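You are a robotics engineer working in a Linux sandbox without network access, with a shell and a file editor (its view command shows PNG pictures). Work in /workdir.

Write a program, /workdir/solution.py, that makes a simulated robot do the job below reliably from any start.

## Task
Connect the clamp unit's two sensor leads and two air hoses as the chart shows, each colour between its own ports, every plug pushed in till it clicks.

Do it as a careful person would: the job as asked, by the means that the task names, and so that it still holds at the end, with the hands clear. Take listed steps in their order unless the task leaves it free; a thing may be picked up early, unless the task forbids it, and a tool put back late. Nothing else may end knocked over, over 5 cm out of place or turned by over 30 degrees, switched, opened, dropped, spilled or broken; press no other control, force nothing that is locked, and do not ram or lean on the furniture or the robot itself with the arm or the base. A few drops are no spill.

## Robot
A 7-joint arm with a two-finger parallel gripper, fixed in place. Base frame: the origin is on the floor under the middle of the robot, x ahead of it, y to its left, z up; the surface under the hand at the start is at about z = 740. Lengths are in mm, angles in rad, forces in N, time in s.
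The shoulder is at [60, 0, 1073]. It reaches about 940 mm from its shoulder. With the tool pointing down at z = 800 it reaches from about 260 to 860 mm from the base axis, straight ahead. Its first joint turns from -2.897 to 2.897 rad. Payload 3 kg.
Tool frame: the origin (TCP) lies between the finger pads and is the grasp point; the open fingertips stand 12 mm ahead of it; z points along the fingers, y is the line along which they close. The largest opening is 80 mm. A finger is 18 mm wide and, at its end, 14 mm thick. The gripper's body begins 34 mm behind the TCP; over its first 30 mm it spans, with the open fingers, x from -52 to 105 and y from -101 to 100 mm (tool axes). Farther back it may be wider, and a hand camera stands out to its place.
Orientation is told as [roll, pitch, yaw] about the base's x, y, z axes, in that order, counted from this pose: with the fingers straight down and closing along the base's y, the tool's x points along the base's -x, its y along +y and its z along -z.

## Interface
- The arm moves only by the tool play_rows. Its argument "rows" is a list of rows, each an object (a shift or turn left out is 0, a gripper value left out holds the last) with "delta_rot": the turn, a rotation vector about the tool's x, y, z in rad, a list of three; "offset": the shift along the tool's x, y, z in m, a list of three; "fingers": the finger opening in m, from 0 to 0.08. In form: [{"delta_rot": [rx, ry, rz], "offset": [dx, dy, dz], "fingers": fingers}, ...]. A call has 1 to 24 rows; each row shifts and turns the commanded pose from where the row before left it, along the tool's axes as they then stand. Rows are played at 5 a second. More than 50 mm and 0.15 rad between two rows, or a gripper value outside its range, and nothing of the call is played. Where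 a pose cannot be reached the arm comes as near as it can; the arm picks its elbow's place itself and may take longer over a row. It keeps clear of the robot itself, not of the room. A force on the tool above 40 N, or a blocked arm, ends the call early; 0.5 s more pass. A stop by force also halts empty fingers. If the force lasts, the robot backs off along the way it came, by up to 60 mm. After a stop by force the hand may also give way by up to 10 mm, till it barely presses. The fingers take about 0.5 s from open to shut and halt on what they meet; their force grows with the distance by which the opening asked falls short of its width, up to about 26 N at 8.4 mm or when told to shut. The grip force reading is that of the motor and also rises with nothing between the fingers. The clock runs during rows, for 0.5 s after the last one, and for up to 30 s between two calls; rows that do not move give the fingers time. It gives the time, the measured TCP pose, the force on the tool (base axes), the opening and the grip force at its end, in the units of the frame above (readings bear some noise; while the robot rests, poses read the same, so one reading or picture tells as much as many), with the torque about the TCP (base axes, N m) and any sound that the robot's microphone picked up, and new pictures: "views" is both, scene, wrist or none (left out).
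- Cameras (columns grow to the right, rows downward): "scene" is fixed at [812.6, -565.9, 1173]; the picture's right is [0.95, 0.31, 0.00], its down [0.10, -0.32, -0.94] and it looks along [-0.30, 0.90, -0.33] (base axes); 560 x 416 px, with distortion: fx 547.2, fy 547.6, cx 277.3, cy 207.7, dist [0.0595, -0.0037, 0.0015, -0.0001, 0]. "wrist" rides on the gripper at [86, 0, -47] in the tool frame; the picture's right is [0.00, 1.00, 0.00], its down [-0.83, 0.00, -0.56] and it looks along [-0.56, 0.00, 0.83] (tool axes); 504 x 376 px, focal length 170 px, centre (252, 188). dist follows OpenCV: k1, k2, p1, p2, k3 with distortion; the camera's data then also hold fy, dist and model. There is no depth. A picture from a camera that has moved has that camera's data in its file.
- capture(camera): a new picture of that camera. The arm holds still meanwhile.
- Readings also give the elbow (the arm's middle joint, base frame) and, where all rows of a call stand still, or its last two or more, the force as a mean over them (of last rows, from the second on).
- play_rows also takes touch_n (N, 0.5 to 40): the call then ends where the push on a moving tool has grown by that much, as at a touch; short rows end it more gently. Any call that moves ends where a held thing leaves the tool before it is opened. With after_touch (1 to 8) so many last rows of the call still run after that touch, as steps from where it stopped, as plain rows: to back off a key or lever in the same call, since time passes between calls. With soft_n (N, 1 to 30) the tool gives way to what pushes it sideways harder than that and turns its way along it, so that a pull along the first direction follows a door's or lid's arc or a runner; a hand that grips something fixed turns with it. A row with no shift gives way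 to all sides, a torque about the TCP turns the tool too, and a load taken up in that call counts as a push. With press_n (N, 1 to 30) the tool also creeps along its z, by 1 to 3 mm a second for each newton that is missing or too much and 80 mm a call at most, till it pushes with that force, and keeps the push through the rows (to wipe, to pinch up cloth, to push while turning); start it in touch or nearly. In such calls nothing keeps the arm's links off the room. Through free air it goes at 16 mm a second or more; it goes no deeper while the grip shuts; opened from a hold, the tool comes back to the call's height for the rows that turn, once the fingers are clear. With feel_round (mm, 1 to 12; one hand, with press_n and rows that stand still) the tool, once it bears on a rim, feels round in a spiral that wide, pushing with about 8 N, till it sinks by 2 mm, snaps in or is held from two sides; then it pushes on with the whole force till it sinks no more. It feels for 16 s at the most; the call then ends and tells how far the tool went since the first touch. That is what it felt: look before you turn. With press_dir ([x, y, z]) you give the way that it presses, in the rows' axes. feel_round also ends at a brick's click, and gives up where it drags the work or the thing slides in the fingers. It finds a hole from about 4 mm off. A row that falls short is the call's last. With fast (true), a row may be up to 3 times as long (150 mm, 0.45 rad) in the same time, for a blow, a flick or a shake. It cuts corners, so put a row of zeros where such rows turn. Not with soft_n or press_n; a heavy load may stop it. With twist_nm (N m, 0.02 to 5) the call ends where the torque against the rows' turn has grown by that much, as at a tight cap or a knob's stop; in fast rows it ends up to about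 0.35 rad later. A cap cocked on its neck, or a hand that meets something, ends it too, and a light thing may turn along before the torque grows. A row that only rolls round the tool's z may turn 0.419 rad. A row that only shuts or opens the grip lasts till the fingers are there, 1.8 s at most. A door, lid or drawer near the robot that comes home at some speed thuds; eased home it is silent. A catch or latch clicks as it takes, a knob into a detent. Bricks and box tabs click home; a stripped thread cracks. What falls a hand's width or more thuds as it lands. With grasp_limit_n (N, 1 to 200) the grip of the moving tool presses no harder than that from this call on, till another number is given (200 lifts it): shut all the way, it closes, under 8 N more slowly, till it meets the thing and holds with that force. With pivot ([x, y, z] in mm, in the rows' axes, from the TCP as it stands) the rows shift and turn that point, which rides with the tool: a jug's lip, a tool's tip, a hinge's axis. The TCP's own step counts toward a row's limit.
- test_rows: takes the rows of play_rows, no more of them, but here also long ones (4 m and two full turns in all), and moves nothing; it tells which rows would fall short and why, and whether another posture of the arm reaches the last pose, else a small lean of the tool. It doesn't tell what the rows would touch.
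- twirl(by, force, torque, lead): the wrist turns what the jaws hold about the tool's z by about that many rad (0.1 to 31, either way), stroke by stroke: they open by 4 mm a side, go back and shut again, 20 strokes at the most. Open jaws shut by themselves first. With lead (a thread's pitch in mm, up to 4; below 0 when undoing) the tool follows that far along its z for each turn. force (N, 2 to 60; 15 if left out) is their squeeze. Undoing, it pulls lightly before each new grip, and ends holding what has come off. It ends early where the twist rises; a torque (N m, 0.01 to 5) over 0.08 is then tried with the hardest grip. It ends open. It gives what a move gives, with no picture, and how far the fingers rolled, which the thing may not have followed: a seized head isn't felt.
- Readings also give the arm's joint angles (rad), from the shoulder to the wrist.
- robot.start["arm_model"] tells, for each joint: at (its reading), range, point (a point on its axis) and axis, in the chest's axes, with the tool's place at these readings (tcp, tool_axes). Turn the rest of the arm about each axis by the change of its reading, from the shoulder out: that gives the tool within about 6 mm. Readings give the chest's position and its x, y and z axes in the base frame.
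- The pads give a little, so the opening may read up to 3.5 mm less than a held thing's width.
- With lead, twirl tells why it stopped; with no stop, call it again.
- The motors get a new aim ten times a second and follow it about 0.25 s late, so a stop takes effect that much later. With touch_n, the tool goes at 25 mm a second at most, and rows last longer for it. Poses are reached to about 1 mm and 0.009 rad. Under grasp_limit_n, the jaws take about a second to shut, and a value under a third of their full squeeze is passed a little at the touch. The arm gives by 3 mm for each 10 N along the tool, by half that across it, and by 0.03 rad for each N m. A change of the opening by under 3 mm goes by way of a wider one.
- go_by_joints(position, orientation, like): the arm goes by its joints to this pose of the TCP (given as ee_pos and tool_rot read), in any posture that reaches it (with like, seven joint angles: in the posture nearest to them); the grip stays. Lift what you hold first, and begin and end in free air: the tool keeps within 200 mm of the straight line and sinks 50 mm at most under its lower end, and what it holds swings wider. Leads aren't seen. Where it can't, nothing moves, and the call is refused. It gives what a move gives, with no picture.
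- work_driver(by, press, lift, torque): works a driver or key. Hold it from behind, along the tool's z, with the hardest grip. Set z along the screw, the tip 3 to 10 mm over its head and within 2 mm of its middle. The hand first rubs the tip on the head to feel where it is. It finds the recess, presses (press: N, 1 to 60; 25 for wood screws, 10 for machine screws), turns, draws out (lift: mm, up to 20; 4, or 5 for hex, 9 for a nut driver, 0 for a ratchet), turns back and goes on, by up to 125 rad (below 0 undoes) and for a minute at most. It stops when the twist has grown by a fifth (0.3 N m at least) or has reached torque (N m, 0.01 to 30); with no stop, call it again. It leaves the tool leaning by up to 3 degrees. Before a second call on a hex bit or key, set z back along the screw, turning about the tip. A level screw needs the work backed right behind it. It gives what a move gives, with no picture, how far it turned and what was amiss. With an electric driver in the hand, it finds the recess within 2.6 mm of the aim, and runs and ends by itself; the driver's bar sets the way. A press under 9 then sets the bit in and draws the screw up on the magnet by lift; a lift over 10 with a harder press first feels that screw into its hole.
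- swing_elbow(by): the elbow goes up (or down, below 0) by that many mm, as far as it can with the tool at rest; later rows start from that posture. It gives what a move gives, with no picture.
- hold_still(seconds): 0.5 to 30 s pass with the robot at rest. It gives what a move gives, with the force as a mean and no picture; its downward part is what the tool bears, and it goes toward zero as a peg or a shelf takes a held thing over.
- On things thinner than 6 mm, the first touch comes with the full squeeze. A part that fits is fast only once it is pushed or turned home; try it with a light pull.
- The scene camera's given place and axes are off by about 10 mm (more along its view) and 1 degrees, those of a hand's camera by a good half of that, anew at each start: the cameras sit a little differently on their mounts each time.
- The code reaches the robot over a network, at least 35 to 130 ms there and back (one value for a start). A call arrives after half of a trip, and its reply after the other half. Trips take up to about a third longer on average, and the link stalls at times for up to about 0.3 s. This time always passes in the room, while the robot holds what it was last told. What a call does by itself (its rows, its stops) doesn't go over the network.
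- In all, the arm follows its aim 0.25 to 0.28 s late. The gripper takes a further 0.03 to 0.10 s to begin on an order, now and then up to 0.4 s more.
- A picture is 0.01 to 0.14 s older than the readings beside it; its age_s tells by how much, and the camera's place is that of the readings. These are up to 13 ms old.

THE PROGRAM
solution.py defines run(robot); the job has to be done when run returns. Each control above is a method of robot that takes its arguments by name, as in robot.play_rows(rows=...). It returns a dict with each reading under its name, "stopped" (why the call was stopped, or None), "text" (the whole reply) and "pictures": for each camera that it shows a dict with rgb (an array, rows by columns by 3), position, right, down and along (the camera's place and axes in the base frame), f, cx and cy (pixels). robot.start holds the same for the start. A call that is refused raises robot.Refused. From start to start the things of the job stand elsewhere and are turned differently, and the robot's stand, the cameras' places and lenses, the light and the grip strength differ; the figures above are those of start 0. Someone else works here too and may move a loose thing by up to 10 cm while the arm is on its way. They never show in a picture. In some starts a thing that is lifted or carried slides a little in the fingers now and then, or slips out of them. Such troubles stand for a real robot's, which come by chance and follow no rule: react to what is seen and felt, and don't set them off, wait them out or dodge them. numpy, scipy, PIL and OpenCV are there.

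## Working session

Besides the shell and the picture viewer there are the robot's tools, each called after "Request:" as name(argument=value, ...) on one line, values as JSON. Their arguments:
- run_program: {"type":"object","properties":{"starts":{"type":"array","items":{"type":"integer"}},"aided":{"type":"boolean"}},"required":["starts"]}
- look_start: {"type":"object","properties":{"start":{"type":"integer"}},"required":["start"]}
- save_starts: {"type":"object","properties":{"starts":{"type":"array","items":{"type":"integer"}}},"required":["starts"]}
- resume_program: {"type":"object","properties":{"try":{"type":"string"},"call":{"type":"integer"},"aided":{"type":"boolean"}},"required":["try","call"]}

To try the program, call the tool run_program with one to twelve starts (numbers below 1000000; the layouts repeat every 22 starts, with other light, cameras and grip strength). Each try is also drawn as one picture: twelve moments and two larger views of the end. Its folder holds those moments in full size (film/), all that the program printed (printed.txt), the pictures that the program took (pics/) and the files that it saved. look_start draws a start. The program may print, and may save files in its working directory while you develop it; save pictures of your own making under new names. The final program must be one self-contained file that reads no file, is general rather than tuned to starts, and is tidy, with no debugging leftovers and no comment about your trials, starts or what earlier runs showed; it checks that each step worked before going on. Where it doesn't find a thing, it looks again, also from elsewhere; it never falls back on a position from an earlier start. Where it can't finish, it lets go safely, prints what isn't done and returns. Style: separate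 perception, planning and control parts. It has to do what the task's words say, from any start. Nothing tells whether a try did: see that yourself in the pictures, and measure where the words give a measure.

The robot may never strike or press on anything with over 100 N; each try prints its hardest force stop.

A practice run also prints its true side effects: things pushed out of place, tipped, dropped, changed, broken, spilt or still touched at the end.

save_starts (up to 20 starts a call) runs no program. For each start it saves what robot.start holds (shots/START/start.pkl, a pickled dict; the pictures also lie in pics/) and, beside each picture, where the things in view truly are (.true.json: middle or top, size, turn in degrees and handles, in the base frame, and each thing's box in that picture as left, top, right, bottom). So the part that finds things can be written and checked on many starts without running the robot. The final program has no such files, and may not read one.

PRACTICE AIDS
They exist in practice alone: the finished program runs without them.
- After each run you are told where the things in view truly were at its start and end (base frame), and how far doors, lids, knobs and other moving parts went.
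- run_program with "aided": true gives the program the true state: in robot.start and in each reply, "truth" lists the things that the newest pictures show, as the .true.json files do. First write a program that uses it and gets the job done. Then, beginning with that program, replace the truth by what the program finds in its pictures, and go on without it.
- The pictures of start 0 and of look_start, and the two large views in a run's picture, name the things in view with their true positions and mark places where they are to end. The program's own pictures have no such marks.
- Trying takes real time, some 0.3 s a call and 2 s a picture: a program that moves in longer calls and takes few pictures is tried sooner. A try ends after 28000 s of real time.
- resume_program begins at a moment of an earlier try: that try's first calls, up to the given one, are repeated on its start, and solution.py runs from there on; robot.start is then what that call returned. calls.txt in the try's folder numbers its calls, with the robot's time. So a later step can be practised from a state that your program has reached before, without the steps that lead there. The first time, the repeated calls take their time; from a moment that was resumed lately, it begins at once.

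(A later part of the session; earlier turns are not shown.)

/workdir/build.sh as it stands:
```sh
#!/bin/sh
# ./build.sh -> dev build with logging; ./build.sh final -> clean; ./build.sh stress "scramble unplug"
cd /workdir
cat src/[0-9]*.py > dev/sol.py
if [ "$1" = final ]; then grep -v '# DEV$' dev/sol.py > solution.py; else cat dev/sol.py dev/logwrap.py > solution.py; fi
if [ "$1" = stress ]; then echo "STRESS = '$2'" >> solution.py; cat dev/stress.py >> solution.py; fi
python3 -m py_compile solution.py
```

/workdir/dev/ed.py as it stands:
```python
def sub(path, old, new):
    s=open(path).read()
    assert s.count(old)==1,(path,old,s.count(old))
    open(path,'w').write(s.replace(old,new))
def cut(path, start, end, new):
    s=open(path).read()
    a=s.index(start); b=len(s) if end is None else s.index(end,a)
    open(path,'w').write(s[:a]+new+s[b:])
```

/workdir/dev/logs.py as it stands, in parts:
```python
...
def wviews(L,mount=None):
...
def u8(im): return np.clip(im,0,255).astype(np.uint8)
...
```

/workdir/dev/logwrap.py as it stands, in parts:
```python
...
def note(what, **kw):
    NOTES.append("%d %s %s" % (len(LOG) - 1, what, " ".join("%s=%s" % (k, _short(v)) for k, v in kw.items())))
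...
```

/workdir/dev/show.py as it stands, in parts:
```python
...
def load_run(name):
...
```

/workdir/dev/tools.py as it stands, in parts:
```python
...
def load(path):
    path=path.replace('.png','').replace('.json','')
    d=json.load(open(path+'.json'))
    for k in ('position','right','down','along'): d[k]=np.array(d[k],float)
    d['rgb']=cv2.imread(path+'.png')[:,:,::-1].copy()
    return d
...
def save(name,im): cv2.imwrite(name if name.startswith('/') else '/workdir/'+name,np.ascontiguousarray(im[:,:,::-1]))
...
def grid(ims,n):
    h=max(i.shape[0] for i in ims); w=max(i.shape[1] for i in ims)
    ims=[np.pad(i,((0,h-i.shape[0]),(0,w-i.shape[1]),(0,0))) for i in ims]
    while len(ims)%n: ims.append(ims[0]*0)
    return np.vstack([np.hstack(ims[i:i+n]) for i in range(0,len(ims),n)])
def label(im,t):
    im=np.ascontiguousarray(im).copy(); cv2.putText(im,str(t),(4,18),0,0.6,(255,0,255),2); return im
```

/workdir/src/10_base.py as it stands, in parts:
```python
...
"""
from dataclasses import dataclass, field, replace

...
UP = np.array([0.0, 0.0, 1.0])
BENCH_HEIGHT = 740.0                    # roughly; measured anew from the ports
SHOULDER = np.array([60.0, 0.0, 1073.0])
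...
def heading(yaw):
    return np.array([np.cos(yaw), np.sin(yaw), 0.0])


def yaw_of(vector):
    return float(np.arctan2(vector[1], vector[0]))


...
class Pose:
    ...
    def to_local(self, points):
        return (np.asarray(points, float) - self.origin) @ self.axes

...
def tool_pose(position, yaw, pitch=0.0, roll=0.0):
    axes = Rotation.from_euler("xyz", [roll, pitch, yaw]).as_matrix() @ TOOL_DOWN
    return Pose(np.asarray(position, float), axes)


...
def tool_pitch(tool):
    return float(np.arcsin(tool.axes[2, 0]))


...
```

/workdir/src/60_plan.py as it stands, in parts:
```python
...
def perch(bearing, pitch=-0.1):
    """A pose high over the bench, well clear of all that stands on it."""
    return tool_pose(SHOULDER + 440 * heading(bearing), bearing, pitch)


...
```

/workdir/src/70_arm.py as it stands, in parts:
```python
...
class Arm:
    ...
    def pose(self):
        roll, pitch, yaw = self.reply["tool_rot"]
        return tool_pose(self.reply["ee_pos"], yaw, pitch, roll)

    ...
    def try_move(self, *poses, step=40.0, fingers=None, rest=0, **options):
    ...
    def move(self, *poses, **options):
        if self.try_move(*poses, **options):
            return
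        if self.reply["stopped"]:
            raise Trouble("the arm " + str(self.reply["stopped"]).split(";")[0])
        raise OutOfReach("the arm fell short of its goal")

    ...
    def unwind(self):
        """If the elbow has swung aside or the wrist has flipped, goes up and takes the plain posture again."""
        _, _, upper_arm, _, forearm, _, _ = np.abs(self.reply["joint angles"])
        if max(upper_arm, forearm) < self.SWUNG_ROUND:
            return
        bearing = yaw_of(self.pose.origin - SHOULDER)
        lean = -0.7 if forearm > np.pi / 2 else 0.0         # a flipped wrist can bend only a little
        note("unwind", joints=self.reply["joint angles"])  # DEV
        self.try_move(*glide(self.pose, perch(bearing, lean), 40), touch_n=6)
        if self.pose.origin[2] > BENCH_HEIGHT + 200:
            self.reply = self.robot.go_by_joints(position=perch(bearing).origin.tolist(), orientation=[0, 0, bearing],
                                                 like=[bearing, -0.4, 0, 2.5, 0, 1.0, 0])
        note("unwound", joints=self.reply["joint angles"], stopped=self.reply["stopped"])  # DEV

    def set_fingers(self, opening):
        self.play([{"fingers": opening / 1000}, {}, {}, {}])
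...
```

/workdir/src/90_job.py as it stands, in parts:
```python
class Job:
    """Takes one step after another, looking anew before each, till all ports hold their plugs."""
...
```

```bash
cd /workdir/dev; python3 - <<'E'
from ed import *
B,P,A,S,J=['/workdir/src/'+n for n in('10_base.py','60_plan.py','70_arm.py','80_survey.py','90_job.py')]
sub(B,'from dataclasses import','from contextlib import suppress\nfrom dataclasses import')
cut(A,'        if self.pose.origin[2] > BENCH_HEIGHT + 200:','        note("unwound"','''        if self.pose.origin[2] > BENCH_HEIGHT + 200:
            with suppress(self.robot.Refused):
                self.reply = self.robot.go_by_joints(
                    position=perch(bearing).origin.tolist(), orientation=[0.0, 0.0, bearing],
                    like=[bearing, -0.4, 0.0, 2.5, 0.0, 1.0, 0.0])
''')
open('stress.py','a').write('''

def _flip_run(job):
    arm, site, hand = job.arm, job.site, job.hand
    def say(what): note(what, at=site.unit.to_local(arm.pose.origin), pitch=tool_pitch(arm.pose), joints=arm.reply["joint angles"], t=arm.reply["time"])
    say("after survey")
    b = yaw_of(arm.pose.origin - SHOULDER)
    for case in ("wrist high", "wrist low", "shoulder"):
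        try:
            arm.move(perch(b))
            if case == "shoulder":
                arm.reply = arm.robot.go_by_joints(position=perch(b).origin.tolist(), orientation=[0, 0, b], like=[b - 1.6, 0.5, 1.9, 2.5, -0.5, 1.0, 0.0])
            else:
                arm.move(perch(b, -0.7))
                arm.reply = arm.robot.go_by_joints(position=perch(b).origin.tolist(), orientation=[0, -0.7, b], like=[b, -0.2, 0, 2.3, 2.8, -0.3, -2.8])
            say(case)
            if case != "wrist high":
                goal = tool_pose((SHOULDER + 400 * heading(b)) * [1, 1, 0] + UP * (site.bench + 45), b)
                for _ in range(5):
                    if arm.try_move(goal, touch_n=5): break
                say("low")
            arm.unwind(); say("done")
        except (Trouble, arm.robot.Refused) as t:
            note("flip trouble", text=str(t))
if "flip" in STRESS: Job.run = _flip_run
if "survey" in STRESS: Job.run = lambda job: note("joints", j=job.arm.reply["joint angles"])
''')
E
cd /workdir; ./build.sh stress flip
```

```text
(no output)
```

Request:
run_program(starts=[45,9,7,12], aided=true)

```text
start 45: the program ran to its end; ended at 97 s after 30 calls; force stops 0; side effects: none; picture: runs/022_start45/film.png
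truly, at the start (base frame, mm): yellow sensor lead middle [130.0, 620.0, 743.0]; yellow sensor plug middle [210.0, 697.0, 747.0], turned -59.0 degrees; yellow sensor plug middle [236.0, 653.0, 747.0], turned -59.0 degrees; green sensor lead middle [180.0, 428.0, 743.0]; green sensor plug middle [268.0, 495.0, 747.0], turned -66.0 degrees; green sensor plug middle [289.0, 449.0, 747.0], turned -66.0 degrees; blue air hose middle [613.0, -12.0, 744.0]; blue air plug middle [618.0, 100.0, 747.0], turned -14.0 degrees; blue air plug middle [665.0, 89.0, 747.0], turned -17.0 degrees; red air hose middle [662.0, 0.0, 743.0]; red air plug middle [750.0, 70.0, 747.0], turned -65.0 degrees; red air plug middle [771.0, 24.0, 747.0], turned -63.0 degrees
truly, at the end (base frame, mm): yellow sensor lead middle [130.0, 620.0, 743.0]; yellow sensor plug middle [210.0, 697.0, 747.0], turned -59.0 degrees; yellow sensor plug middle [236.0, 653.0, 747.0], turned -59.0 degrees; green sensor lead middle [180.0, 428.0, 743.0]; green sensor plug middle [268.0, 495.0, 747.0], turned -66.0 degrees; green sensor plug middle [289.0, 449.0, 747.0], turned -66.0 degrees; blue air hose middle [613.0, -12.0, 744.0]; blue air plug middle [618.0, 100.0, 747.0], turned -14.0 degrees; blue air plug middle [665.0, 89.0, 747.0], turned -17.0 degrees; red air hose middle [662.0, 0.0, 743.0]; red air plug middle [750.0, 70.0, 747.0], turned -65.0 degrees; red air plug middle [771.0, 24.0, 747.0], turned -63.0 degrees; wiring chart middle [694.0, 468.0, 873.0], turned -63.0 degrees
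Not done: green to sensor 2, green to hub 1, yellow to sensor 1, yellow to hub 3, red to valve B, red to cylinder 1, blue to valve A, blue to cylinder 2

start 9: the program ran to its end; ended at 98 s after 30 calls; force stops 0; side effects: none; picture: runs/022_start9/film.png
truly, at the start (base frame, mm): yellow sensor lead middle [246.0, 606.0, 743.0]; yellow sensor plug middle [295.0, 705.0, 747.0], turned -40.0 degrees; yellow sensor plug middle [334.0, 673.0, 747.0], turned -40.0 degrees; green sensor lead middle [428.0, 608.0, 743.0]; green sensor plug middle [420.0, 718.0, 747.0], turned -9.0 degrees; green sensor plug middle [469.0, 711.0, 747.0], turned -9.0 degrees; blue air hose middle [745.0, 307.0, 743.0]; blue air plug middle [847.0, 359.0, 747.0], turned -82.0 degrees; blue air plug middle [854.0, 309.0, 747.0], turned -82.0 degrees; red air hose middle [779.0, 69.0, 743.0]; red air plug middle [825.0, 171.0, 747.0], turned -37.0 degrees; red air plug middle [865.0, 141.0, 747.0], turned -37.0 degrees
truly, at the end (base frame, mm): yellow sensor lead middle [246.0, 606.0, 743.0]; yellow sensor plug middle [295.0, 705.0, 747.0], turned -40.0 degrees; yellow sensor plug middle [334.0, 673.0, 747.0], turned -40.0 degrees; green sensor lead middle [428.0, 608.0, 743.0]; green sensor plug middle [420.0, 718.0, 747.0], turned -9.0 degrees; green sensor plug middle [469.0, 711.0, 747.0], turned -9.0 degrees; blue air hose middle [745.0, 307.0, 743.0]; blue air plug middle [847.0, 359.0, 747.0], turned -82.0 degrees; blue air plug middle [854.0, 309.0, 747.0], turned -82.0 degrees; red air hose middle [779.0, 69.0, 743.0]; red air plug middle [825.0, 171.0, 747.0], turned -37.0 degrees; red air plug middle [865.0, 141.0, 747.0], turned -37.0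 degrees
Not done: green to sensor 2, green to hub 1, yellow to sensor 1, yellow to hub 3, red to valve B, red to cylinder 1, blue to valve A, blue to cylinder 2

start 7: the program ran to its end; ended at 69 s after 23 calls; force stops 0; side effects: none; picture: runs/022_start7/film.png
truly, at the start (base frame, mm): yellow sensor lead middle [25.0, 582.0, 743.0]; yellow sensor plug middle [111.0, 653.0, 747.0], turned -64.0 degrees; yellow sensor plug middle [133.0, 608.0, 747.0], turned -64.0 degrees; green sensor lead middle [213.0, 477.0, 743.0]; green sensor plug middle [251.0, 580.0, 747.0], turned -34.0 degrees; green sensor plug middle [293.0, 552.0, 747.0], turned -34.0 degrees; blue air hose middle [502.0, 151.0, 743.0]; blue air plug middle [543.0, 255.0, 747.0], turned -34.0 degrees; blue air plug middle [585.0, 227.0, 747.0], turned -34.0 degrees; red air hose middle [642.0, 112.0, 743.0]; red air plug middle [731.0, 181.0, 747.0], turned -65.0 degrees; red air plug middle [751.0, 136.0, 747.0], turned -65.0 degrees; wiring chart middle [704.0, 531.0, 873.0], turned -43.0 degrees
truly, at the end (base frame, mm): yellow sensor lead middle [25.0, 582.0, 743.0]; green sensor lead middle [213.0, 477.0, 743.0]; green sensor plug middle [251.0, 580.0, 747.0], turned -34.0 degrees; green sensor plug middle [293.0, 552.0, 747.0], turned -34.0 degrees; blue air hose middle [502.0, 151.0, 743.0]; blue air plug middle [543.0, 255.0, 747.0], turned -34.0 degrees; blue air plug middle [585.0, 227.0, 747.0], turned -34.0 degrees; red air hose middle [642.0, 112.0, 743.0]; red air plug middle [731.0, 181.0, 747.0], turned -65.0 degrees; red air plug middle [751.0, 136.0, 747.0], turned -65.0 degrees; wiring chart middle [704.0, 531.0, 873.0], turned -43.0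 degrees
Not done: green to sensor 2, green to hub 1, yellow to sensor 1, yellow to hub 3, red to valve B, red to cylinder 1, blue to valve A, blue to cylinder 2

start 12: the program ran to its end; ended at 98 s after 30 calls; force stops 0; side effects: none; picture: runs/022_start12/film.png
truly, at the start (base frame, mm): yellow sensor lead middle [314.0, 643.0, 743.0]; yellow sensor plug middle [311.0, 754.0, 747.0], turned -12.0 degrees; yellow sensor plug middle [360.0, 744.0, 747.0], turned -12.0 degrees; green sensor lead middle [219.0, 402.0, 743.0]; green sensor plug middle [277.0, 496.0, 747.0], turned -45.0 degrees; green sensor plug middle [313.0, 460.0, 747.0], turned -45.0 degrees; blue air hose middle [561.0, 108.0, 743.0]; blue air plug middle [636.0, 192.0, 747.0], turned -55.0 degrees; blue air plug middle [665.0, 151.0, 747.0], turned -55.0 degrees; red air hose middle [684.0, -30.0, 743.0]; red air plug middle [719.0, 77.0, 747.0], turned -31.0 degrees; red air plug middle [761.0, 51.0, 747.0], turned -31.0 degrees
truly, at the end (base frame, mm): yellow sensor lead middle [314.0, 643.0, 743.0]; yellow sensor plug middle [311.0, 754.0, 747.0], turned -12.0 degrees; yellow sensor plug middle [360.0, 744.0, 747.0], turned -12.0 degrees; green sensor lead middle [219.0, 402.0, 743.0]; green sensor plug middle [277.0, 496.0, 747.0], turned -45.0 degrees; green sensor plug middle [313.0, 460.0, 747.0], turned -45.0 degrees; blue air hose middle [561.0, 108.0, 743.0]; blue air plug middle [636.0, 192.0, 747.0], turned -55.0 degrees; blue air plug middle [665.0, 151.0, 747.0], turned -55.0 degrees; red air hose middle [684.0, -30.0, 743.0]; red air plug middle [719.0, 77.0, 747.0], turned -31.0 degrees; red air plug middle [761.0, 51.0, 747.0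], turned -31.0 degrees; wiring chart middle [640.0, 621.0, 873.0], turned -36.0 degrees
Not done: green to sensor 2, green to hub 1, yellow to sensor 1, yellow to hub 3, red to valve B, red to cylinder 1, blue to valve A, blue to cylinder 2
```

```bash
cd /workdir; for s in 45 9 7 12; do echo == $s; cut -c1-220 runs/022_start$s/notes.txt; done; cd dev; python3 - <<'E'
from show import *
ims=[]
for s in (45,9,7,12):
    L,K,mount,site=load_run(f'022_start{s}')
    print([ (l[2]['joint angles'][2],l[2]['joint angles'][4],l[2]['joint angles'][5]) for l in L[3:13]])
    ims+=[label(u8(v.rgb),s) for v in wviews(L,mount) if v.call in(3,11)]
save('v/a.png',grid(ims,4))
E
```

```text
== 45
10 calibration lock=0.80 misfit=0.14 count=8 unit=[358.1,468.8,791.8]
11 chart score=1.00 read=True
12 after survey at=[172.9,-90.2,167.8] pitch=-0.00 joints=[0.243, -0.119, 0.431, 2.513, 0.077, 0.735, -0.175] t=35.10
15 wrist high at=[170.9,-105.5,281.1] pitch=-0.70 joints=[1.051, -0.283, -0.253, 2.356, 2.756, -0.382, -2.724] t=41.90
15 unwind joints=[1.051, -0.283, -0.253, 2.356, 2.756, -0.382, -2.724]
17 unwound joints=[0.628, -0.325, 0.038, 2.416, 0.016, 1.049, -0.014] stopped=None
17 done at=[170.9,-105.4,280.6] pitch=-0.00 joints=[0.628, -0.325, 0.038, 2.416, 0.016, 1.049, -0.014] t=47.50
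20 wrist low at=[170.9,-105.2,280.9] pitch=-0.70 joints=[1.098, -0.286, -0.284, 2.361, 2.71, -0.386, -2.67] t=54.30
25 low at=[171.6,-140.2,65.8] pitch=-0.20 joints=[2.873, -0.518, -1.986, 2.396, 2.087, -0.553, -2.1] t=66.00
25 unwind joints=[2.873, -0.518, -1.986, 2.396, 2.087, -0.553, -2.1]
27 unwound joints=[0.593, -0.323, 0.061, 2.412, 0.023, 1.054, -0.016] stopped=None
27 done at=[176.0,-105.9,281.3] pitch=0.00 joints=[0.593, -0.323, 0.061, 2.412, 0.023, 1.054, -0.016] t=79.60
29 shoulder at=[171.5,-105.0,281.4] pitch=0.00 joints=[-1.388, 0.599, 2.173, 2.384, -0.532, 1.183, 0.428] t=84.80
30 low at=[166.8,-144.4,-5.4] pitch=0.00 joints=[-0.298, 0.428, 0.775, 2.616, -0.962, 0.361, 0.691] t=97.00
30 done at=[166.8,-144.4,-5.4] pitch=0.00 joints=[-0.298, 0.428, 0.775, 2.616, -0.962, 0.361, 0.691] t=97.00
30 end real=47.33 cpu=8.17 sim=97.00
== 9
10 calibration lock=0.77 misfit=0.14 count=8 unit=[499.9,610.5,792.2]
11 chart score=1.00 read=True
12 after survey at=[172.1,-91.2,170.0] pitch=-0.01 joints=[0.792, 0.424, -0.094, 1.777, 0.044, 0.939, -0.108] t=35.40
15 wrist high at=[156.0,-303.9,280.7] pitch=-0.70 joints=[1.077, -0.281, -0.244, 2.356, 2.761, -0.382, -2.726] t=43.80
15 unwind joints=[1.077, -0.281, -0.244, 2.356, 2.761, -0.382, -2.726]
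17 unwound joints=[0.625, -0.325, 0.075, 2.412, 0.031, 1.052, -0.026] stopped=None
17 done at=[156.2,-303.5,280.8] pitch=0.00 joints=[0.625, -0.325, 0.075, 2.412, 0.031, 1.052, -0.026] t=49.40
20 wrist low at=[155.7,-303.5,280.3] pitch=-0.70 joints=[1.087, -0.281, -0.246, 2.358, 2.74, -0.384, -2.698] t=56.30
25 low at=[156.1,-339.7,71.7] pitch=-0.21 joints=[2.861, -0.518, -1.929, 2.416, 2.066, -0.562, -2.079] t=67.90
25 unwind joints=[2.861, -0.518, -1.929, 2.416, 2.066, -0.562, -2.079]
27 unwound joints=[0.625, -0.325, 0.066, 2.416, 0.031, 1.049, -0.026] stopped=None
27 done at=[159.6,-303.9,280.6] pitch=-0.00 joints=[0.625, -0.325, 0.066, 2.416, 0.031, 1.049, -0.026] t=80.80
29 shoulder at=[155.8,-303.7,280.6] pitch=0.00 joints=[-1.349, 0.6, 2.171, 2.384, -0.531, 1.183, 0.428] t=86.10
30 low at=[151.6,-347.0,-4.2] pitch=-0.00 joints=[-0.264, 0.41, 0.777, 2.634, -0.963, 0.346, 0.698] t=98.30
30 done at=[151.6,-347.0,-4.2] pitch=-0.00 joints=[-0.264, 0.41, 0.777, 2.634, -0.963, 0.346, 0.698] t=98.30
30 end real=45.24 cpu=7.59 sim=98.30
== 7
10 calibration lock=0.75 misfit=0.13 count=8 unit=[358.2,539.4,791.7]
11 chart score=0.99 read=True
12 after survey at=[171.2,-89.8,169.8] pitch=-0.01 joints=[0.613, 0.016, 0.173, 2.36, -0.007, 0.759, 0.003] t=35.40
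15 wrist high at=[171.1,-152.7,281.0] pitch=-0.70 joints=[1.161, -0.281, -0.246, 2.356, 2.747, -0.386, -2.712] t=42.70
15 unwind joints=[1.161, -0.281, -0.246, 2.356, 2.747, -0.386, -2.712]
17 unwound joints=[0.728, -0.325, 0.054, 2.416, 0.017, 1.051, -0.014] stopped=None
17 done at=[170.8,-152.5,280.7] pitch=0.00 joints=[0.728, -0.325, 0.054, 2.416, 0.017, 1.051, -0.014] t=48.30
20 flip trouble text=it found no way there; nothing moved
22 shoulder at=[171.3,-152.5,281.5] pitch=-0.00 joints=[-1.281, 0.599, 2.176, 2.386, -0.527, 1.178, 0.426] t=57.10
23 low at=[170.9,-192.9,-7.6] pitch=-0.00 joints=[-0.169, 0.428, 0.757, 2.618, -0.981, 0.351, 0.71] t=69.40
23 done at=[170.9,-192.9,-7.6] pitch=-0.00 joints=[-0.169, 0.428, 0.757, 2.618, -0.981, 0.351, 0.71] t=69.40
23 end real=36.43 cpu=8.04 sim=69.40
== 12
10 calibration lock=0.74 misfit=0.14 count=7 unit=[394.0,504.4,792.2]
11 chart score=1.00 read=True
12 after survey at=[172.0,-91.1,170.6] pitch=0.00 joints=[0.316, 0.023, 0.368, 2.347, -0.007, 0.775, -0.094] t=35.30
15 wrist high at=[165.5,-155.2,281.0] pitch=-0.70 joints=[1.08, -0.288, -0.26, 2.363, 2.723, -0.38, -2.681] t=42.30
15 unwind joints=[1.08, -0.288, -0.26, 2.363, 2.723, -0.38, -2.681]
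17 unwound joints=[0.646, -0.321, 0.035, 2.412, 0.016, 1.054, -0.009] stopped=None
17 done at=[166.0,-154.6,280.7] pitch=0.00 joints=[0.646, -0.321, 0.035, 2.412, 0.016, 1.054, -0.009] t=48.10
20 wrist low at=[165.5,-154.8,281.3] pitch=-0.70 joints=[1.079, -0.284, -0.26, 2.36, 2.73, -0.386, -2.69] t=54.90
25 low at=[167.0,-192.1,64.2] pitch=-0.19 joints=[2.854, -0.541, -1.957, 2.407, 2.061, -0.565, -2.089] t=66.70
25 unwind joints=[2.854, -0.541, -1.957, 2.407, 2.061, -0.565, -2.089]
27 unwound joints=[0.642, -0.323, 0.026, 2.412, 0.012, 1.054, -0.012] stopped=None
27 done at=[171.3,-155.5,281.1] pitch=0.00 joints=[0.642, -0.323, 0.026, 2.412, 0.012, 1.054, -0.012] t=80.30
29 shoulder at=[165.6,-155.2,280.7] pitch=0.00 joints=[-1.374, 0.604, 2.171, 2.386, -0.531, 1.183, 0.426] t=85.70
30 low at=[162.5,-194.0,-8.0] pitch=0.00 joints=[-0.288, 0.438, 0.773, 2.611, -0.988, 0.365, 0.709] t=97.90
30 done at=[162.5,-194.0,-8.0] pitch=0.00 joints=[-0.288, 0.438, 0.773, 2.611, -0.988, 0.365, 0.709] t=97.90
30 end real=45.90 cpu=7.85 sim=97.90
[(-0.054, 0.145, 0.14), (-0.119, -0.398, 0.255), (1.005, 0.529, 0.347), (0.075, -0.182, 0.103), (0.14, -0.082, 0.955), (0.152, -0.002, 0.136), (-0.773, -0.845, 0.269), (0.37, 0.145, 0.323), (0.447, 0.093, 0.377), (0.431, 0.077, 0.735)]
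[(-0.098, 0.143, 0.412), (-0.323, 0.115, 0.562), (0.248, 0.524, 0.658), (-0.096, 0.129, 0.471), (-0.124, 0.073, 1.41), (-0.07, 0.169, 0.485), (-0.538, -0.192, 0.504), (0.133, 0.103, 0.646), (-0.042, 0.084, 0.637), (-0.094, 0.044, 0.939)]
[(-0.03, 0.019, 0.197), (-0.297, -0.119, 0.337), (0.679, 0.644, 0.351), (-0.033, -0.054, 0.187), (0.002, -0.002, 1.031), (0.03, 0.073, 0.183), (-0.764, -0.548, 0.333), (0.251, 0.154, 0.337), (0.161, -0.028, 0.414), (0.173, -0.007, 0.759)]
[(0.211, -0.073, 0.216), (-0.072, -0.323, 0.337), (0.89, 0.377, 0.367), (0.147, -0.234, 0.204), (0.204, -0.115, 1.052), (0.18, -0.113, 0.22), (-0.435, -0.824, 0.379), (0.417, 0.009, 0.382), (0.37, -0.04, 0.412), (0.368, -0.007, 0.775)]
```

View /workdir/v/a.png

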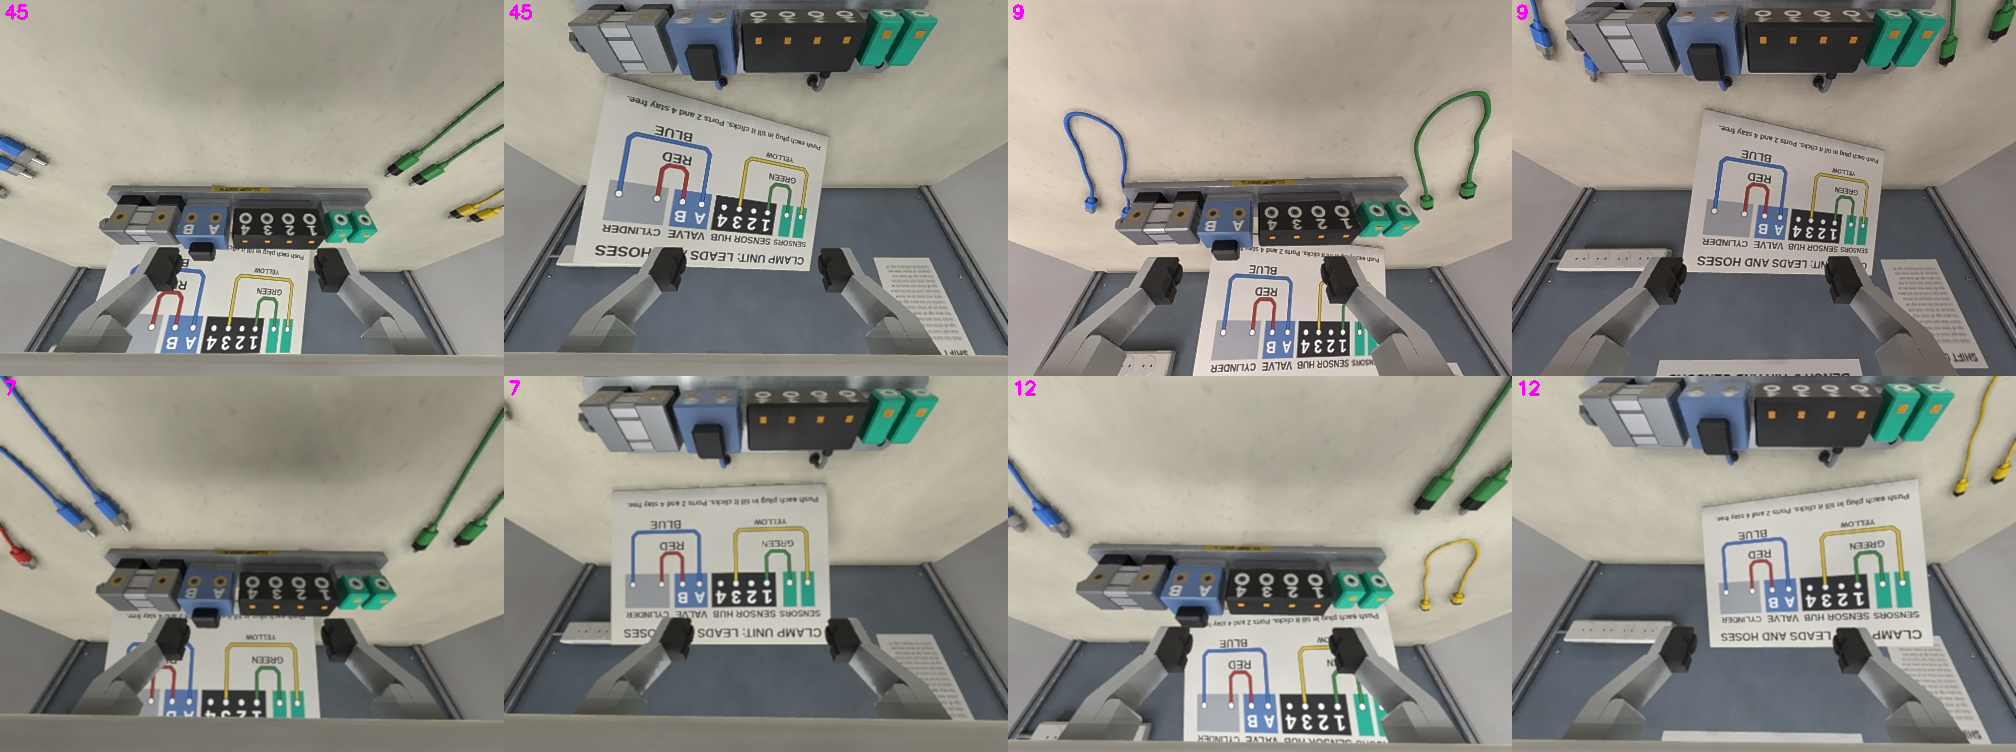

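```bash
cd /workdir; ./build.sh; cp -r src bak/src_023; cat > dev/sum.py <<'E'
"""python3 sum.py RUNNO : one line for each try of a run"""
import sys,glob,re,pickle,os,numpy as np
for d in sorted(glob.glob('/workdir/runs/%s_*'%sys.argv[1]),key=lambda d:int(d.split('start')[1])):
    N=open(d+'/notes.txt').read(); L=pickle.load(open(d+'/log.pkl','rb'))
    J=np.array([l[2]['joint angles'] for l in L if 'joint angles' in l[2]])
    g=lambda p:re.findall(p,N)
    q=[float(x) for x in g(r'hold quality=([\d.]+)')]; so=[float(x) for x in g(r'seat port=.*? out=([-\d.]+)')]; sq=[float(x) for x in g(r'seat .*quality=([\d.]+)')]
    print(os.path.basename(d),'lock',g(r'lock=(\S+)'),'chart',g(r'chart score=(\S+)'),'steps',len(g('chosen')),'pinch',len(g(' pinch ')),'feel',len(g(' feel ')),'unwind',len(g('unwind')),'trouble',len(g('trouble')),
      'holdq>=%.2f'%min(q or [0]),'seat out<=%.1f q>=%.2f'%(max(so or [9]),min(sq or [0])),'|j3|<=%.1f |j5|<=%.1f j6>=%.2f'%(abs(J[:,2]).max(),abs(J[:,4]).max(),J[:,5].min()),
      'short',sum('out of reach' in l[2].get('text','') for l in L),'pop',sum('pop' in str(l[2].get('heard')) for l in L))
E
python3 dev/sum.py 021
```

```text
021_start44 lock ['0.75'] chart ['0.99'] steps 11 pinch 3 feel 0 unwind 0 trouble 0 holdq>=0.88 seat out<=0.5 q>=0.79 |j3|<=0.9 |j5|<=2.0 j6>=0.05 short 0 pop 0
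021_start45 lock ['0.51'] chart ['1.00'] steps 41 pinch 15 feel 16 unwind 0 trouble 30 holdq>=0.87 seat out<=0.5 q>=0.77 |j3|<=2.4 |j5|<=2.9 j6>=-0.58 short 438 pop 0
021_start46 lock ['0.71'] chart ['0.89'] steps 9 pinch 1 feel 0 unwind 0 trouble 0 holdq>=0.89 seat out<=0.0 q>=0.75 |j3|<=2.6 |j5|<=2.4 j6>=0.03 short 0 pop 0
021_start47 lock ['0.74'] chart ['1.00'] steps 9 pinch 1 feel 0 unwind 0 trouble 0 holdq>=0.91 seat out<=0.0 q>=0.77 |j3|<=0.8 |j5|<=0.8 j6>=-0.37 short 0 pop 0
021_start48 lock ['0.70'] chart ['0.98'] steps 12 pinch 4 feel 0 unwind 0 trouble 0 holdq>=0.87 seat out<=0.0 q>=0.76 |j3|<=1.1 |j5|<=2.3 j6>=0.06 short 0 pop 0
021_start49 lock ['0.76'] chart ['0.97'] steps 12 pinch 4 feel 0 unwind 0 trouble 0 holdq>=0.89 seat out<=0.0 q>=0.77 |j3|<=1.1 |j5|<=1.1 j6>=-0.34 short 0 pop 0
021_start50 lock ['0.69'] chart ['1.00'] steps 10 pinch 2 feel 0 unwind 0 trouble 0 holdq>=0.88 seat out<=0.0 q>=0.75 |j3|<=0.9 |j5|<=2.0 j6>=0.08 short 0 pop 0
021_start51 lock ['0.68'] chart ['1.00'] steps 9 pinch 1 feel 0 unwind 0 trouble 0 holdq>=0.89 seat out<=0.5 q>=0.75 |j3|<=1.6 |j5|<=2.7 j6>=-0.04 short 0 pop 0
021_start52 lock ['0.69'] chart ['0.81'] steps 12 pinch 3 feel 0 unwind 0 trouble 1 holdq>=0.85 seat out<=0.5 q>=0.77 |j3|<=1.1 |j5|<=1.3 j6>=-0.33 short 0 pop 0
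021_start53 lock ['0.68'] chart ['0.98'] steps 12 pinch 4 feel 0 unwind 0 trouble 0 holdq>=0.90 seat out<=0.0 q>=0.77 |j3|<=0.9 |j5|<=1.1 j6>=-0.09 short 0 pop 0
```

Request:
run_program(starts=[54,55,56,57,58,59,60,61,62,63,67], aided=true)

```text
start 54: the program ran to its end; ended at 591 s after 166 calls; force stops 0; side effects: none; picture: runs/023_start54/film.png
truly, at the start (base frame, mm): yellow sensor lead middle [180.0, 625.0, 744.0]; yellow sensor plug middle [234.0, 713.0, 747.0], turned -52.0 degrees; yellow sensor plug middle [274.0, 691.0, 747.0], turned -45.0 degrees; green sensor lead middle [230.0, 655.0, 743.0]; green sensor plug middle [314.0, 732.0, 747.0], turned -61.0 degrees; green sensor plug middle [333.0, 685.0, 747.0], turned -56.0 degrees; blue air hose middle [624.0, 80.0, 743.0]; blue air plug middle [632.0, 192.0, 747.0], turned -17.0 degrees; blue air plug middle [680.0, 177.0, 747.0], turned -17.0 degrees; red air hose middle [754.0, 208.0, 743.0]; red air plug middle [828.0, 293.0, 747.0], turned -56.0 degrees; red air plug middle [856.0, 252.0, 747.0], turned -56.0 degrees
truly, at the end (base frame, mm): yellow sensor lead middle [361.0, 445.0, 771.0]; yellow sensor plug middle [384.0, 565.0, 792.0], turned -45.0 degrees; yellow sensor plug middle [481.0, 467.0, 792.0], turned -136.0 degrees; green sensor lead middle [352.0, 452.0, 765.0]; green sensor plug middle [408.0, 541.0, 792.0], turned -44.0 degrees; green sensor plug middle [439.0, 510.0, 792.0], turned -45.0 degrees; blue air hose middle [509.0, 299.0, 765.0]; blue air plug middle [533.0, 418.0, 792.0], turned -46.0 degrees; blue air plug middle [628.0, 323.0, 792.0], turned -45.0 degrees; red air hose middle [499.0, 302.0, 768.0]; red air plug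 middle [557.0, 394.0, 792.0], turned -45.0 degrees; red air plug middle [587.0, 364.0, 792.0], turned -45.0 degrees; wiring chart middle [607.0, 734.0, 873.0], turned -61.0 degrees
All eight plugs have clicked into their ports.

start 55: the program ran to its end; ended at 473 s after 162 calls; force stops 0; side effects: none; picture: runs/023_start55/film.png
truly, at the start (base frame, mm): yellow sensor lead middle [136.0, 441.0, 743.0]; yellow sensor plug middle [193.0, 536.0, 747.0], turned -44.0 degrees; yellow sensor plug middle [229.0, 501.0, 747.0], turned -44.0 degrees; green sensor lead middle [270.0, 282.0, 743.0]; green sensor plug middle [333.0, 373.0, 747.0], turned -48.0 degrees; green sensor plug middle [367.0, 336.0, 747.0], turned -48.0 degrees; blue air hose middle [595.0, 42.0, 743.0]; blue air plug middle [694.0, 96.0, 747.0], turned -74.0 degrees; blue air plug middle [707.0, 48.0, 747.0], turned -74.0 degrees; red air hose middle [751.0, -52.0, 743.0]; red air plug middle [816.0, 39.0, 747.0], turned -49.0 degrees; red air plug middle [849.0, 2.0, 747.0], turned -49.0 degrees
truly, at the end (base frame, mm): yellow sensor lead middle [360.0, 303.0, 771.0]; yellow sensor plug middle [384.0, 423.0, 792.0], turned -45.0 degrees; yellow sensor plug middle [481.0, 326.0, 792.0], turned -45.0 degrees; green sensor lead middle [351.0, 309.0, 768.0]; green sensor plug middle [408.0, 399.0, 792.0], turned -44.0 degrees; green sensor plug middle [439.0, 368.0, 792.0], turned -45.0 degrees; blue air hose middle [508.0, 157.0, 768.0]; blue air plug middle [533.0, 276.0, 792.0], turned -45.0 degrees; blue air plug middle [628.0, 182.0, 792.0], turned -45.0 degrees; red air hose middle [499.0, 161.0, 769.0]; red air plug middle [557.0, 252.0, 792.0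], turned -45.0 degrees; red air plug middle [587.0, 222.0, 792.0], turned -45.0 degrees; wiring chart middle [768.0, 462.0, 873.0], turned -50.0 degrees
All eight plugs have clicked into their ports.

start 56: the program ran to its end; ended at 540 s after 187 calls; force stops 0; side effects: none; picture: runs/023_start56/film.png
truly, at the start (base frame, mm): yellow sensor lead middle [314.0, 643.0, 743.0]; yellow sensor plug middle [311.0, 754.0, 747.0], turned -12.0 degrees; yellow sensor plug middle [360.0, 744.0, 747.0], turned -12.0 degrees; green sensor lead middle [219.0, 402.0, 743.0]; green sensor plug middle [277.0, 496.0, 747.0], turned -45.0 degrees; green sensor plug middle [313.0, 460.0, 747.0], turned -45.0 degrees; blue air hose middle [561.0, 108.0, 743.0]; blue air plug middle [636.0, 192.0, 747.0], turned -55.0 degrees; blue air plug middle [665.0, 151.0, 747.0], turned -55.0 degrees; red air hose middle [684.0, -30.0, 743.0]; red air plug middle [719.0, 77.0, 747.0], turned -31.0 degrees; red air plug middle [761.0, 51.0, 747.0], turned -31.0 degrees
truly, at the end (base frame, mm): yellow sensor lead middle [361.0, 373.0, 771.0]; yellow sensor plug middle [384.0, 494.0, 792.0], turned -45.0 degrees; yellow sensor plug middle [481.0, 397.0, 792.0], turned -46.0 degrees; green sensor lead middle [350.0, 381.0, 768.0]; green sensor plug middle [408.0, 470.0, 792.0], turned -44.0 degrees; green sensor plug middle [439.0, 439.0, 792.0], turned -45.0 degrees; blue air hose middle [510.0, 227.0, 768.0]; blue air plug middle [533.0, 347.0, 792.0], turned -46.0 degrees; blue air plug middle [628.0, 252.0, 792.0], turned -45.0 degrees; red air hose middle [498.0, 233.0, 768.0]; red air plug middle [558.0, 323.0, 792.0], turned -45.0 degrees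; red air plug middle [587.0, 293.0, 792.0], turned -45.0 degrees; wiring chart middle [640.0, 621.0, 873.0], turned -36.0 degrees
All eight plugs have clicked into their ports.

start 57: the program ran to its end; ended at 711 s after 226 calls; force stops 0; side effects: none; picture: runs/023_start57/film.png
truly, at the start (base frame, mm): yellow sensor lead middle [315.0, 667.0, 743.0]; yellow sensor plug middle [406.0, 730.0, 747.0], turned -69.0 degrees; yellow sensor plug middle [424.0, 683.0, 747.0], turned -69.0 degrees; green sensor lead middle [321.0, 537.0, 743.0]; green sensor plug middle [394.0, 620.0, 747.0], turned -54.0 degrees; green sensor plug middle [423.0, 580.0, 747.0], turned -54.0 degrees; blue air hose middle [763.0, 199.0, 743.0]; blue air plug middle [856.0, 266.0, 747.0], turned -72.0 degrees; blue air plug middle [871.0, 219.0, 747.0], turned -72.0 degrees; red air hose middle [756.0, 10.0, 743.0]; red air plug middle [802.0, 112.0, 747.0], turned -37.0 degrees; red air plug middle [841.0, 82.0, 747.0], turned -37.0 degrees
truly, at the end (base frame, mm): yellow sensor lead middle [393.0, 345.0, 772.0]; yellow sensor plug middle [419.0, 459.0, 792.0], turned -45.0 degrees; yellow sensor plug middle [517.0, 361.0, 792.0], turned -45.0 degrees; green sensor lead middle [385.0, 346.0, 768.0]; green sensor plug middle [443.0, 435.0, 792.0], turned -44.0 degrees; green sensor plug middle [474.0, 404.0, 792.0], turned -45.0 degrees; blue air hose middle [554.0, 185.0, 773.0]; blue air plug middle [569.0, 311.0, 792.0], turned -44.0 degrees; blue air plug middle [663.0, 217.0, 792.0], turned -45.0 degrees; red air hose middle [537.0, 196.0, 766.0]; red air plug middle [593.0, 288.0, 792.0], turned -45.0 degrees; red air plug middle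 [623.0, 258.0, 792.0], turned -45.0 degrees; wiring chart middle [709.0, 521.0, 873.0], turned -40.0 degrees
Setback: the plug sits badly in the fingers
All eight plugs have clicked into their ports.

start 58: the program ran to its end; ended at 812 s after 309 calls; force stops 2, the hardest at 40 N; side effects: none; picture: runs/023_start58/film.png
truly, at the start (base frame, mm): yellow sensor lead middle [285.0, 576.0, 743.0]; yellow sensor plug middle [293.0, 686.0, 747.0], turned -17.0 degrees; yellow sensor plug middle [340.0, 672.0, 747.0], turned -17.0 degrees; green sensor lead middle [394.0, 603.0, 743.0]; green sensor plug middle [480.0, 672.0, 747.0], turned -64.0 degrees; green sensor plug middle [502.0, 628.0, 747.0], turned -64.0 degrees; blue air hose middle [649.0, 95.0, 743.0]; blue air plug middle [676.0, 204.0, 747.0], turned -27.0 degrees; blue air plug middle [721.0, 181.0, 747.0], turned -27.0 degrees; red air hose middle [744.0, 14.0, 743.0]; red air plug middle [821.0, 96.0, 747.0], turned -57.0 degrees; red air plug middle [849.0, 54.0, 747.0], turned -57.0 degrees
truly, at the end (base frame, mm): yellow sensor lead middle [431.0, 376.0, 767.0]; yellow sensor plug middle [454.0, 494.0, 792.0], turned -45.0 degrees; yellow sensor plug middle [552.0, 396.0, 792.0], turned -45.0 degrees; green sensor lead middle [436.0, 374.0, 768.0]; green sensor plug middle [479.0, 470.0, 792.0], turned -45.0 degrees; green sensor plug middle [510.0, 439.0, 792.0], turned -45.0 degrees; blue air hose middle [582.0, 225.0, 768.0]; blue air plug middle [604.0, 347.0, 792.0], turned -45.0 degrees; blue air plug middle [699.0, 252.0, 792.0], turned -45.0 degrees; red air hose middle [568.0, 233.0, 768.0]; red air plug middle [628.0, 323.0, 792.0],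 turned -45.0 degrees; red air plug middle [658.0, 293.0, 792.0], turned -45.0 degrees; wiring chart middle [756.0, 518.0, 873.0], turned -37.0 degrees
Setback: the cable was missed
Setback: the cable was missed
All eight plugs have clicked into their ports.

start 59: the program ran to its end; ended at 560 s after 176 calls; force stops 0; side effects: none; picture: runs/023_start59/film.png
truly, at the start (base frame, mm): yellow sensor lead middle [226.0, 464.0, 743.0]; yellow sensor plug middle [293.0, 554.0, 747.0], turned -50.0 degrees; yellow sensor plug middle [325.0, 511.0, 747.0], turned -46.0 degrees; green sensor lead middle [317.0, 485.0, 744.0]; green sensor plug middle [381.0, 572.0, 747.0], turned -51.0 degrees; green sensor plug middle [415.0, 537.0, 747.0], turned -49.0 degrees; blue air hose middle [553.0, 126.0, 743.0]; blue air plug middle [647.0, 188.0, 747.0], turned -70.0 degrees; blue air plug middle [665.0, 141.0, 747.0], turned -70.0 degrees; red air hose middle [742.0, -7.0, 743.0]; red air plug middle [783.0, 97.0, 747.0], turned -35.0 degrees; red air plug middle [824.0, 69.0, 747.0], turned -35.0 degrees
truly, at the end (base frame, mm): yellow sensor lead middle [388.0, 350.0, 767.0]; yellow sensor plug middle [419.0, 459.0, 792.0], turned -45.0 degrees; yellow sensor plug middle [516.0, 361.0, 792.0], turned -46.0 degrees; green sensor lead middle [386.0, 357.0, 771.0]; green sensor plug middle [474.0, 404.0, 792.0], turned -128.0 degrees; green sensor plug middle [443.0, 434.0, 792.0], turned -44.0 degrees; blue air hose middle [543.0, 192.0, 768.0]; blue air plug middle [569.0, 312.0, 792.0], turned -45.0 degrees; blue air plug middle [663.0, 217.0, 792.0], turned -45.0 degrees; red air hose middle [533.0, 198.0, 769.0]; red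 air plug middle [593.0, 287.0, 792.0], turned -45.0 degrees; red air plug middle [623.0, 258.0, 792.0], turned -45.0 degrees; wiring chart middle [683.0, 516.0, 873.0], turned -38.0 degrees
All eight plugs have clicked into their ports.

start 60: the program ran to its end; ended at 532 s after 163 calls; force stops 0; side effects: none; picture: runs/023_start60/film.png
truly, at the start (base frame, mm): yellow sensor lead middle [161.0, 676.0, 743.0]; yellow sensor plug middle [249.0, 743.0, 747.0], turned -66.0 degrees; yellow sensor plug middle [270.0, 698.0, 747.0], turned -66.0 degrees; green sensor lead middle [273.0, 453.0, 743.0]; green sensor plug middle [293.0, 561.0, 747.0], turned -23.0 degrees; green sensor plug middle [339.0, 541.0, 747.0], turned -23.0 degrees; blue air hose middle [742.0, 220.0, 746.0]; blue air plug middle [792.0, 320.0, 747.0], turned -41.0 degrees; blue air plug middle [831.0, 289.0, 747.0], turned -43.0 degrees; red air hose middle [776.0, 223.0, 744.0]; red air plug middle [880.0, 264.0, 747.0], turned -82.0 degrees; red air plug middle [889.0, 214.0, 747.0], turned -81.0 degrees
truly, at the end (base frame, mm): yellow sensor lead middle [360.0, 445.0, 771.0]; yellow sensor plug middle [384.0, 565.0, 792.0], turned -45.0 degrees; yellow sensor plug middle [481.0, 467.0, 792.0], turned -45.0 degrees; green sensor lead middle [350.0, 451.0, 768.0]; green sensor plug middle [408.0, 541.0, 792.0], turned -45.0 degrees; green sensor plug middle [439.0, 510.0, 792.0], turned -45.0 degrees; blue air hose middle [509.0, 300.0, 765.0]; blue air plug middle [533.0, 418.0, 792.0], turned -45.0 degrees; blue air plug middle [628.0, 323.0, 792.0], turned -46.0 degrees; red air hose middle [498.0, 306.0, 777.0]; red air plug middle [558.0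, 394.0, 792.0], turned 135.0 degrees; red air plug middle [587.0, 364.0, 792.0], turned -45.0 degrees; wiring chart middle [721.0, 609.0, 873.0], turned -29.0 degrees
All eight plugs have clicked into their ports.

start 61: the program ran to its end; ended at 597 s after 167 calls; force stops 0; side effects: none; picture: runs/023_start61/film.png
truly, at the start (base frame, mm): yellow sensor lead middle [265.0, 559.0, 745.0]; yellow sensor plug middle [272.0, 669.0, 747.0], turned -17.0 degrees; yellow sensor plug middle [320.0, 655.0, 747.0], turned -17.0 degrees; green sensor lead middle [268.0, 567.0, 744.0]; green sensor plug middle [370.0, 606.0, 747.0], turned -83.0 degrees; green sensor plug middle [379.0, 557.0, 747.0], turned -83.0 degrees; blue air hose middle [551.0, 26.0, 743.0]; blue air plug middle [632.0, 104.0, 747.0], turned -59.0 degrees; blue air plug middle [658.0, 61.0, 747.0], turned -59.0 degrees; red air hose middle [846.0, -11.0, 743.0]; red air plug middle [836.0, 101.0, 747.0], turned -8.0 degrees; red air plug middle [886.0, 94.0, 747.0], turned -8.0 degrees
truly, at the end (base frame, mm): yellow sensor lead middle [361.0, 306.0, 765.0]; yellow sensor plug middle [384.0, 423.0, 792.0], turned -46.0 degrees; yellow sensor plug middle [481.0, 326.0, 792.0], turned -45.0 degrees; green sensor lead middle [349.0, 310.0, 777.0]; green sensor plug middle [439.0, 368.0, 793.0], turned 133.0 degrees; green sensor plug middle [408.0, 399.0, 792.0], turned -118.0 degrees; blue air hose middle [509.0, 157.0, 768.0]; blue air plug middle [533.0, 276.0, 792.0], turned -46.0 degrees; blue air plug middle [628.0, 181.0, 792.0], turned -45.0 degrees; red air hose middle [497.0, 163.0, 768.0]; red air plug middle [557.0, 252.0, 792.0], turned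 -45.0 degrees; red air plug middle [587.0, 222.0, 792.0], turned -45.0 degrees; wiring chart middle [718.0, 419.0, 873.0], turned -51.0 degrees
All eight plugs have clicked into their ports.

start 62: the program ran to its end; ended at 561 s after 177 calls; force stops 0; side effects: none; picture: runs/023_start62/film.png
truly, at the start (base frame, mm): yellow sensor lead middle [234.0, 683.0, 743.0]; yellow sensor plug middle [324.0, 746.0, 747.0], turned -68.0 degrees; yellow sensor plug middle [343.0, 700.0, 747.0], turned -68.0 degrees; green sensor lead middle [261.0, 490.0, 743.0]; green sensor plug middle [317.0, 585.0, 747.0], turned -43.0 degrees; green sensor plug middle [353.0, 551.0, 747.0], turned -43.0 degrees; blue air hose middle [801.0, 190.0, 743.0]; blue air plug middle [829.0, 299.0, 747.0], turned -27.0 degrees; blue air plug middle [874.0, 276.0, 747.0], turned -27.0 degrees; red air hose middle [750.0, 111.0, 744.0]; red air plug middle [847.0, 167.0, 747.0], turned -73.0 degrees; red air plug middle [861.0, 119.0, 747.0], turned -73.0 degrees
truly, at the end (base frame, mm): yellow sensor lead middle [396.0, 409.0, 771.0]; yellow sensor plug middle [419.0, 529.0, 792.0], turned -45.0 degrees; yellow sensor plug middle [517.0, 432.0, 792.0], turned -45.0 degrees; green sensor lead middle [388.0, 415.0, 768.0]; green sensor plug middle [443.0, 505.0, 792.0], turned -44.0 degrees; green sensor plug middle [474.0, 474.0, 792.0], turned -45.0 degrees; blue air hose middle [539.0, 267.0, 769.0]; blue air plug middle [569.0, 382.0, 792.0], turned -45.0 degrees; blue air plug middle [663.0, 288.0, 792.0], turned -46.0 degrees; red air hose middle [537.0, 272.0, 769.0]; red air plug middle [622.0, 328.0, 792.0], turned -31.0 degrees; red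 air plug middle [593.0, 358.0, 792.0], turned -44.0 degrees; wiring chart middle [735.0, 583.0, 873.0], turned -44.0 degrees
All eight plugs have clicked into their ports.

start 63: the program ran to its end; ended at 521 s after 186 calls; force stops 0; side effects: none; picture: runs/023_start63/film.png
truly, at the start (base frame, mm): yellow sensor lead middle [186.0, 543.0, 743.0]; yellow sensor plug middle [242.0, 638.0, 747.0], turned -43.0 degrees; yellow sensor plug middle [278.0, 604.0, 747.0], turned -43.0 degrees; green sensor lead middle [254.0, 466.0, 743.0]; green sensor plug middle [302.0, 566.0, 747.0], turned -39.0 degrees; green sensor plug middle [341.0, 535.0, 747.0], turned -39.0 degrees; blue air hose middle [453.0, 330.0, 743.0]; blue air plug middle [557.0, 369.0, 747.0], turned -83.0 degrees; blue air plug middle [565.0, 320.0, 747.0], turned -82.0 degrees; red air hose middle [676.0, 64.0, 743.0]; red air plug middle [719.0, 168.0, 747.0], turned -36.0 degrees; red air plug middle [759.0, 139.0, 747.0], turned -36.0 degrees
truly, at the end (base frame, mm): yellow sensor lead middle [323.0, 485.0, 772.0]; yellow sensor plug middle [348.0, 600.0, 792.0], turned -45.0 degrees; yellow sensor plug middle [446.0, 503.0, 792.0], turned -45.0 degrees; green sensor lead middle [315.0, 486.0, 768.0]; green sensor plug middle [373.0, 576.0, 792.0], turned -44.0 degrees; green sensor plug middle [403.0, 545.0, 792.0], turned -45.0 degrees; blue air hose middle [473.0, 333.0, 768.0]; blue air plug middle [498.0, 453.0, 792.0], turned -46.0 degrees; blue air plug middle [593.0, 358.0, 792.0], turned -45.0 degrees; red air hose middle [461.0, 340.0, 769.0]; red air plug middle [522.0, 429.0, 792.0], turned -45.0 degrees; red air plug middle [552.0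, 399.0, 792.0], turned -45.0 degrees; wiring chart middle [660.0, 722.0, 873.0], turned -50.0 degrees
Setback: the arm stopped in row 4: the held thing left the tool
All eight plugs have clicked into their ports.

start 67: the program ran to its end; ended at 518 s after 162 calls; force stops 0; side effects: none; picture: runs/023_start67/film.png
truly, at the start (base frame, mm): yellow sensor lead middle [130.0, 620.0, 743.0]; yellow sensor plug middle [210.0, 697.0, 747.0], turned -59.0 degrees; yellow sensor plug middle [236.0, 653.0, 747.0], turned -59.0 degrees; green sensor lead middle [180.0, 428.0, 743.0]; green sensor plug middle [268.0, 495.0, 747.0], turned -66.0 degrees; green sensor plug middle [289.0, 449.0, 747.0], turned -66.0 degrees; blue air hose middle [613.0, -12.0, 744.0]; blue air plug middle [618.0, 100.0, 747.0], turned -14.0 degrees; blue air plug middle [665.0, 89.0, 747.0], turned -17.0 degrees; red air hose middle [662.0, 0.0, 743.0]; red air plug middle [750.0, 70.0, 747.0], turned -65.0 degrees; red air plug middle [771.0, 24.0, 747.0], turned -63.0 degrees
truly, at the end (base frame, mm): yellow sensor lead middle [325.0, 339.0, 771.0]; yellow sensor plug middle [348.0, 459.0, 792.0], turned -45.0 degrees; yellow sensor plug middle [446.0, 361.0, 792.0], turned -45.0 degrees; green sensor lead middle [315.0, 345.0, 768.0]; green sensor plug middle [373.0, 434.0, 792.0], turned -44.0 degrees; green sensor plug middle [403.0, 404.0, 792.0], turned -45.0 degrees; blue air hose middle [473.0, 193.0, 766.0]; blue air plug middle [498.0, 312.0, 792.0], turned -45.0 degrees; blue air plug middle [593.0, 217.0, 792.0], turned -45.0 degrees; red air hose middle [463.0, 198.0, 768.0]; red air plug middle [522.0, 288.0, 792.0], turned -45.0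 degrees; red air plug middle [552.0, 258.0, 792.0], turned -45.0 degrees; wiring chart middle [694.0, 468.0, 873.0], turned -63.0 degrees
All eight plugs have clicked into their ports.
```

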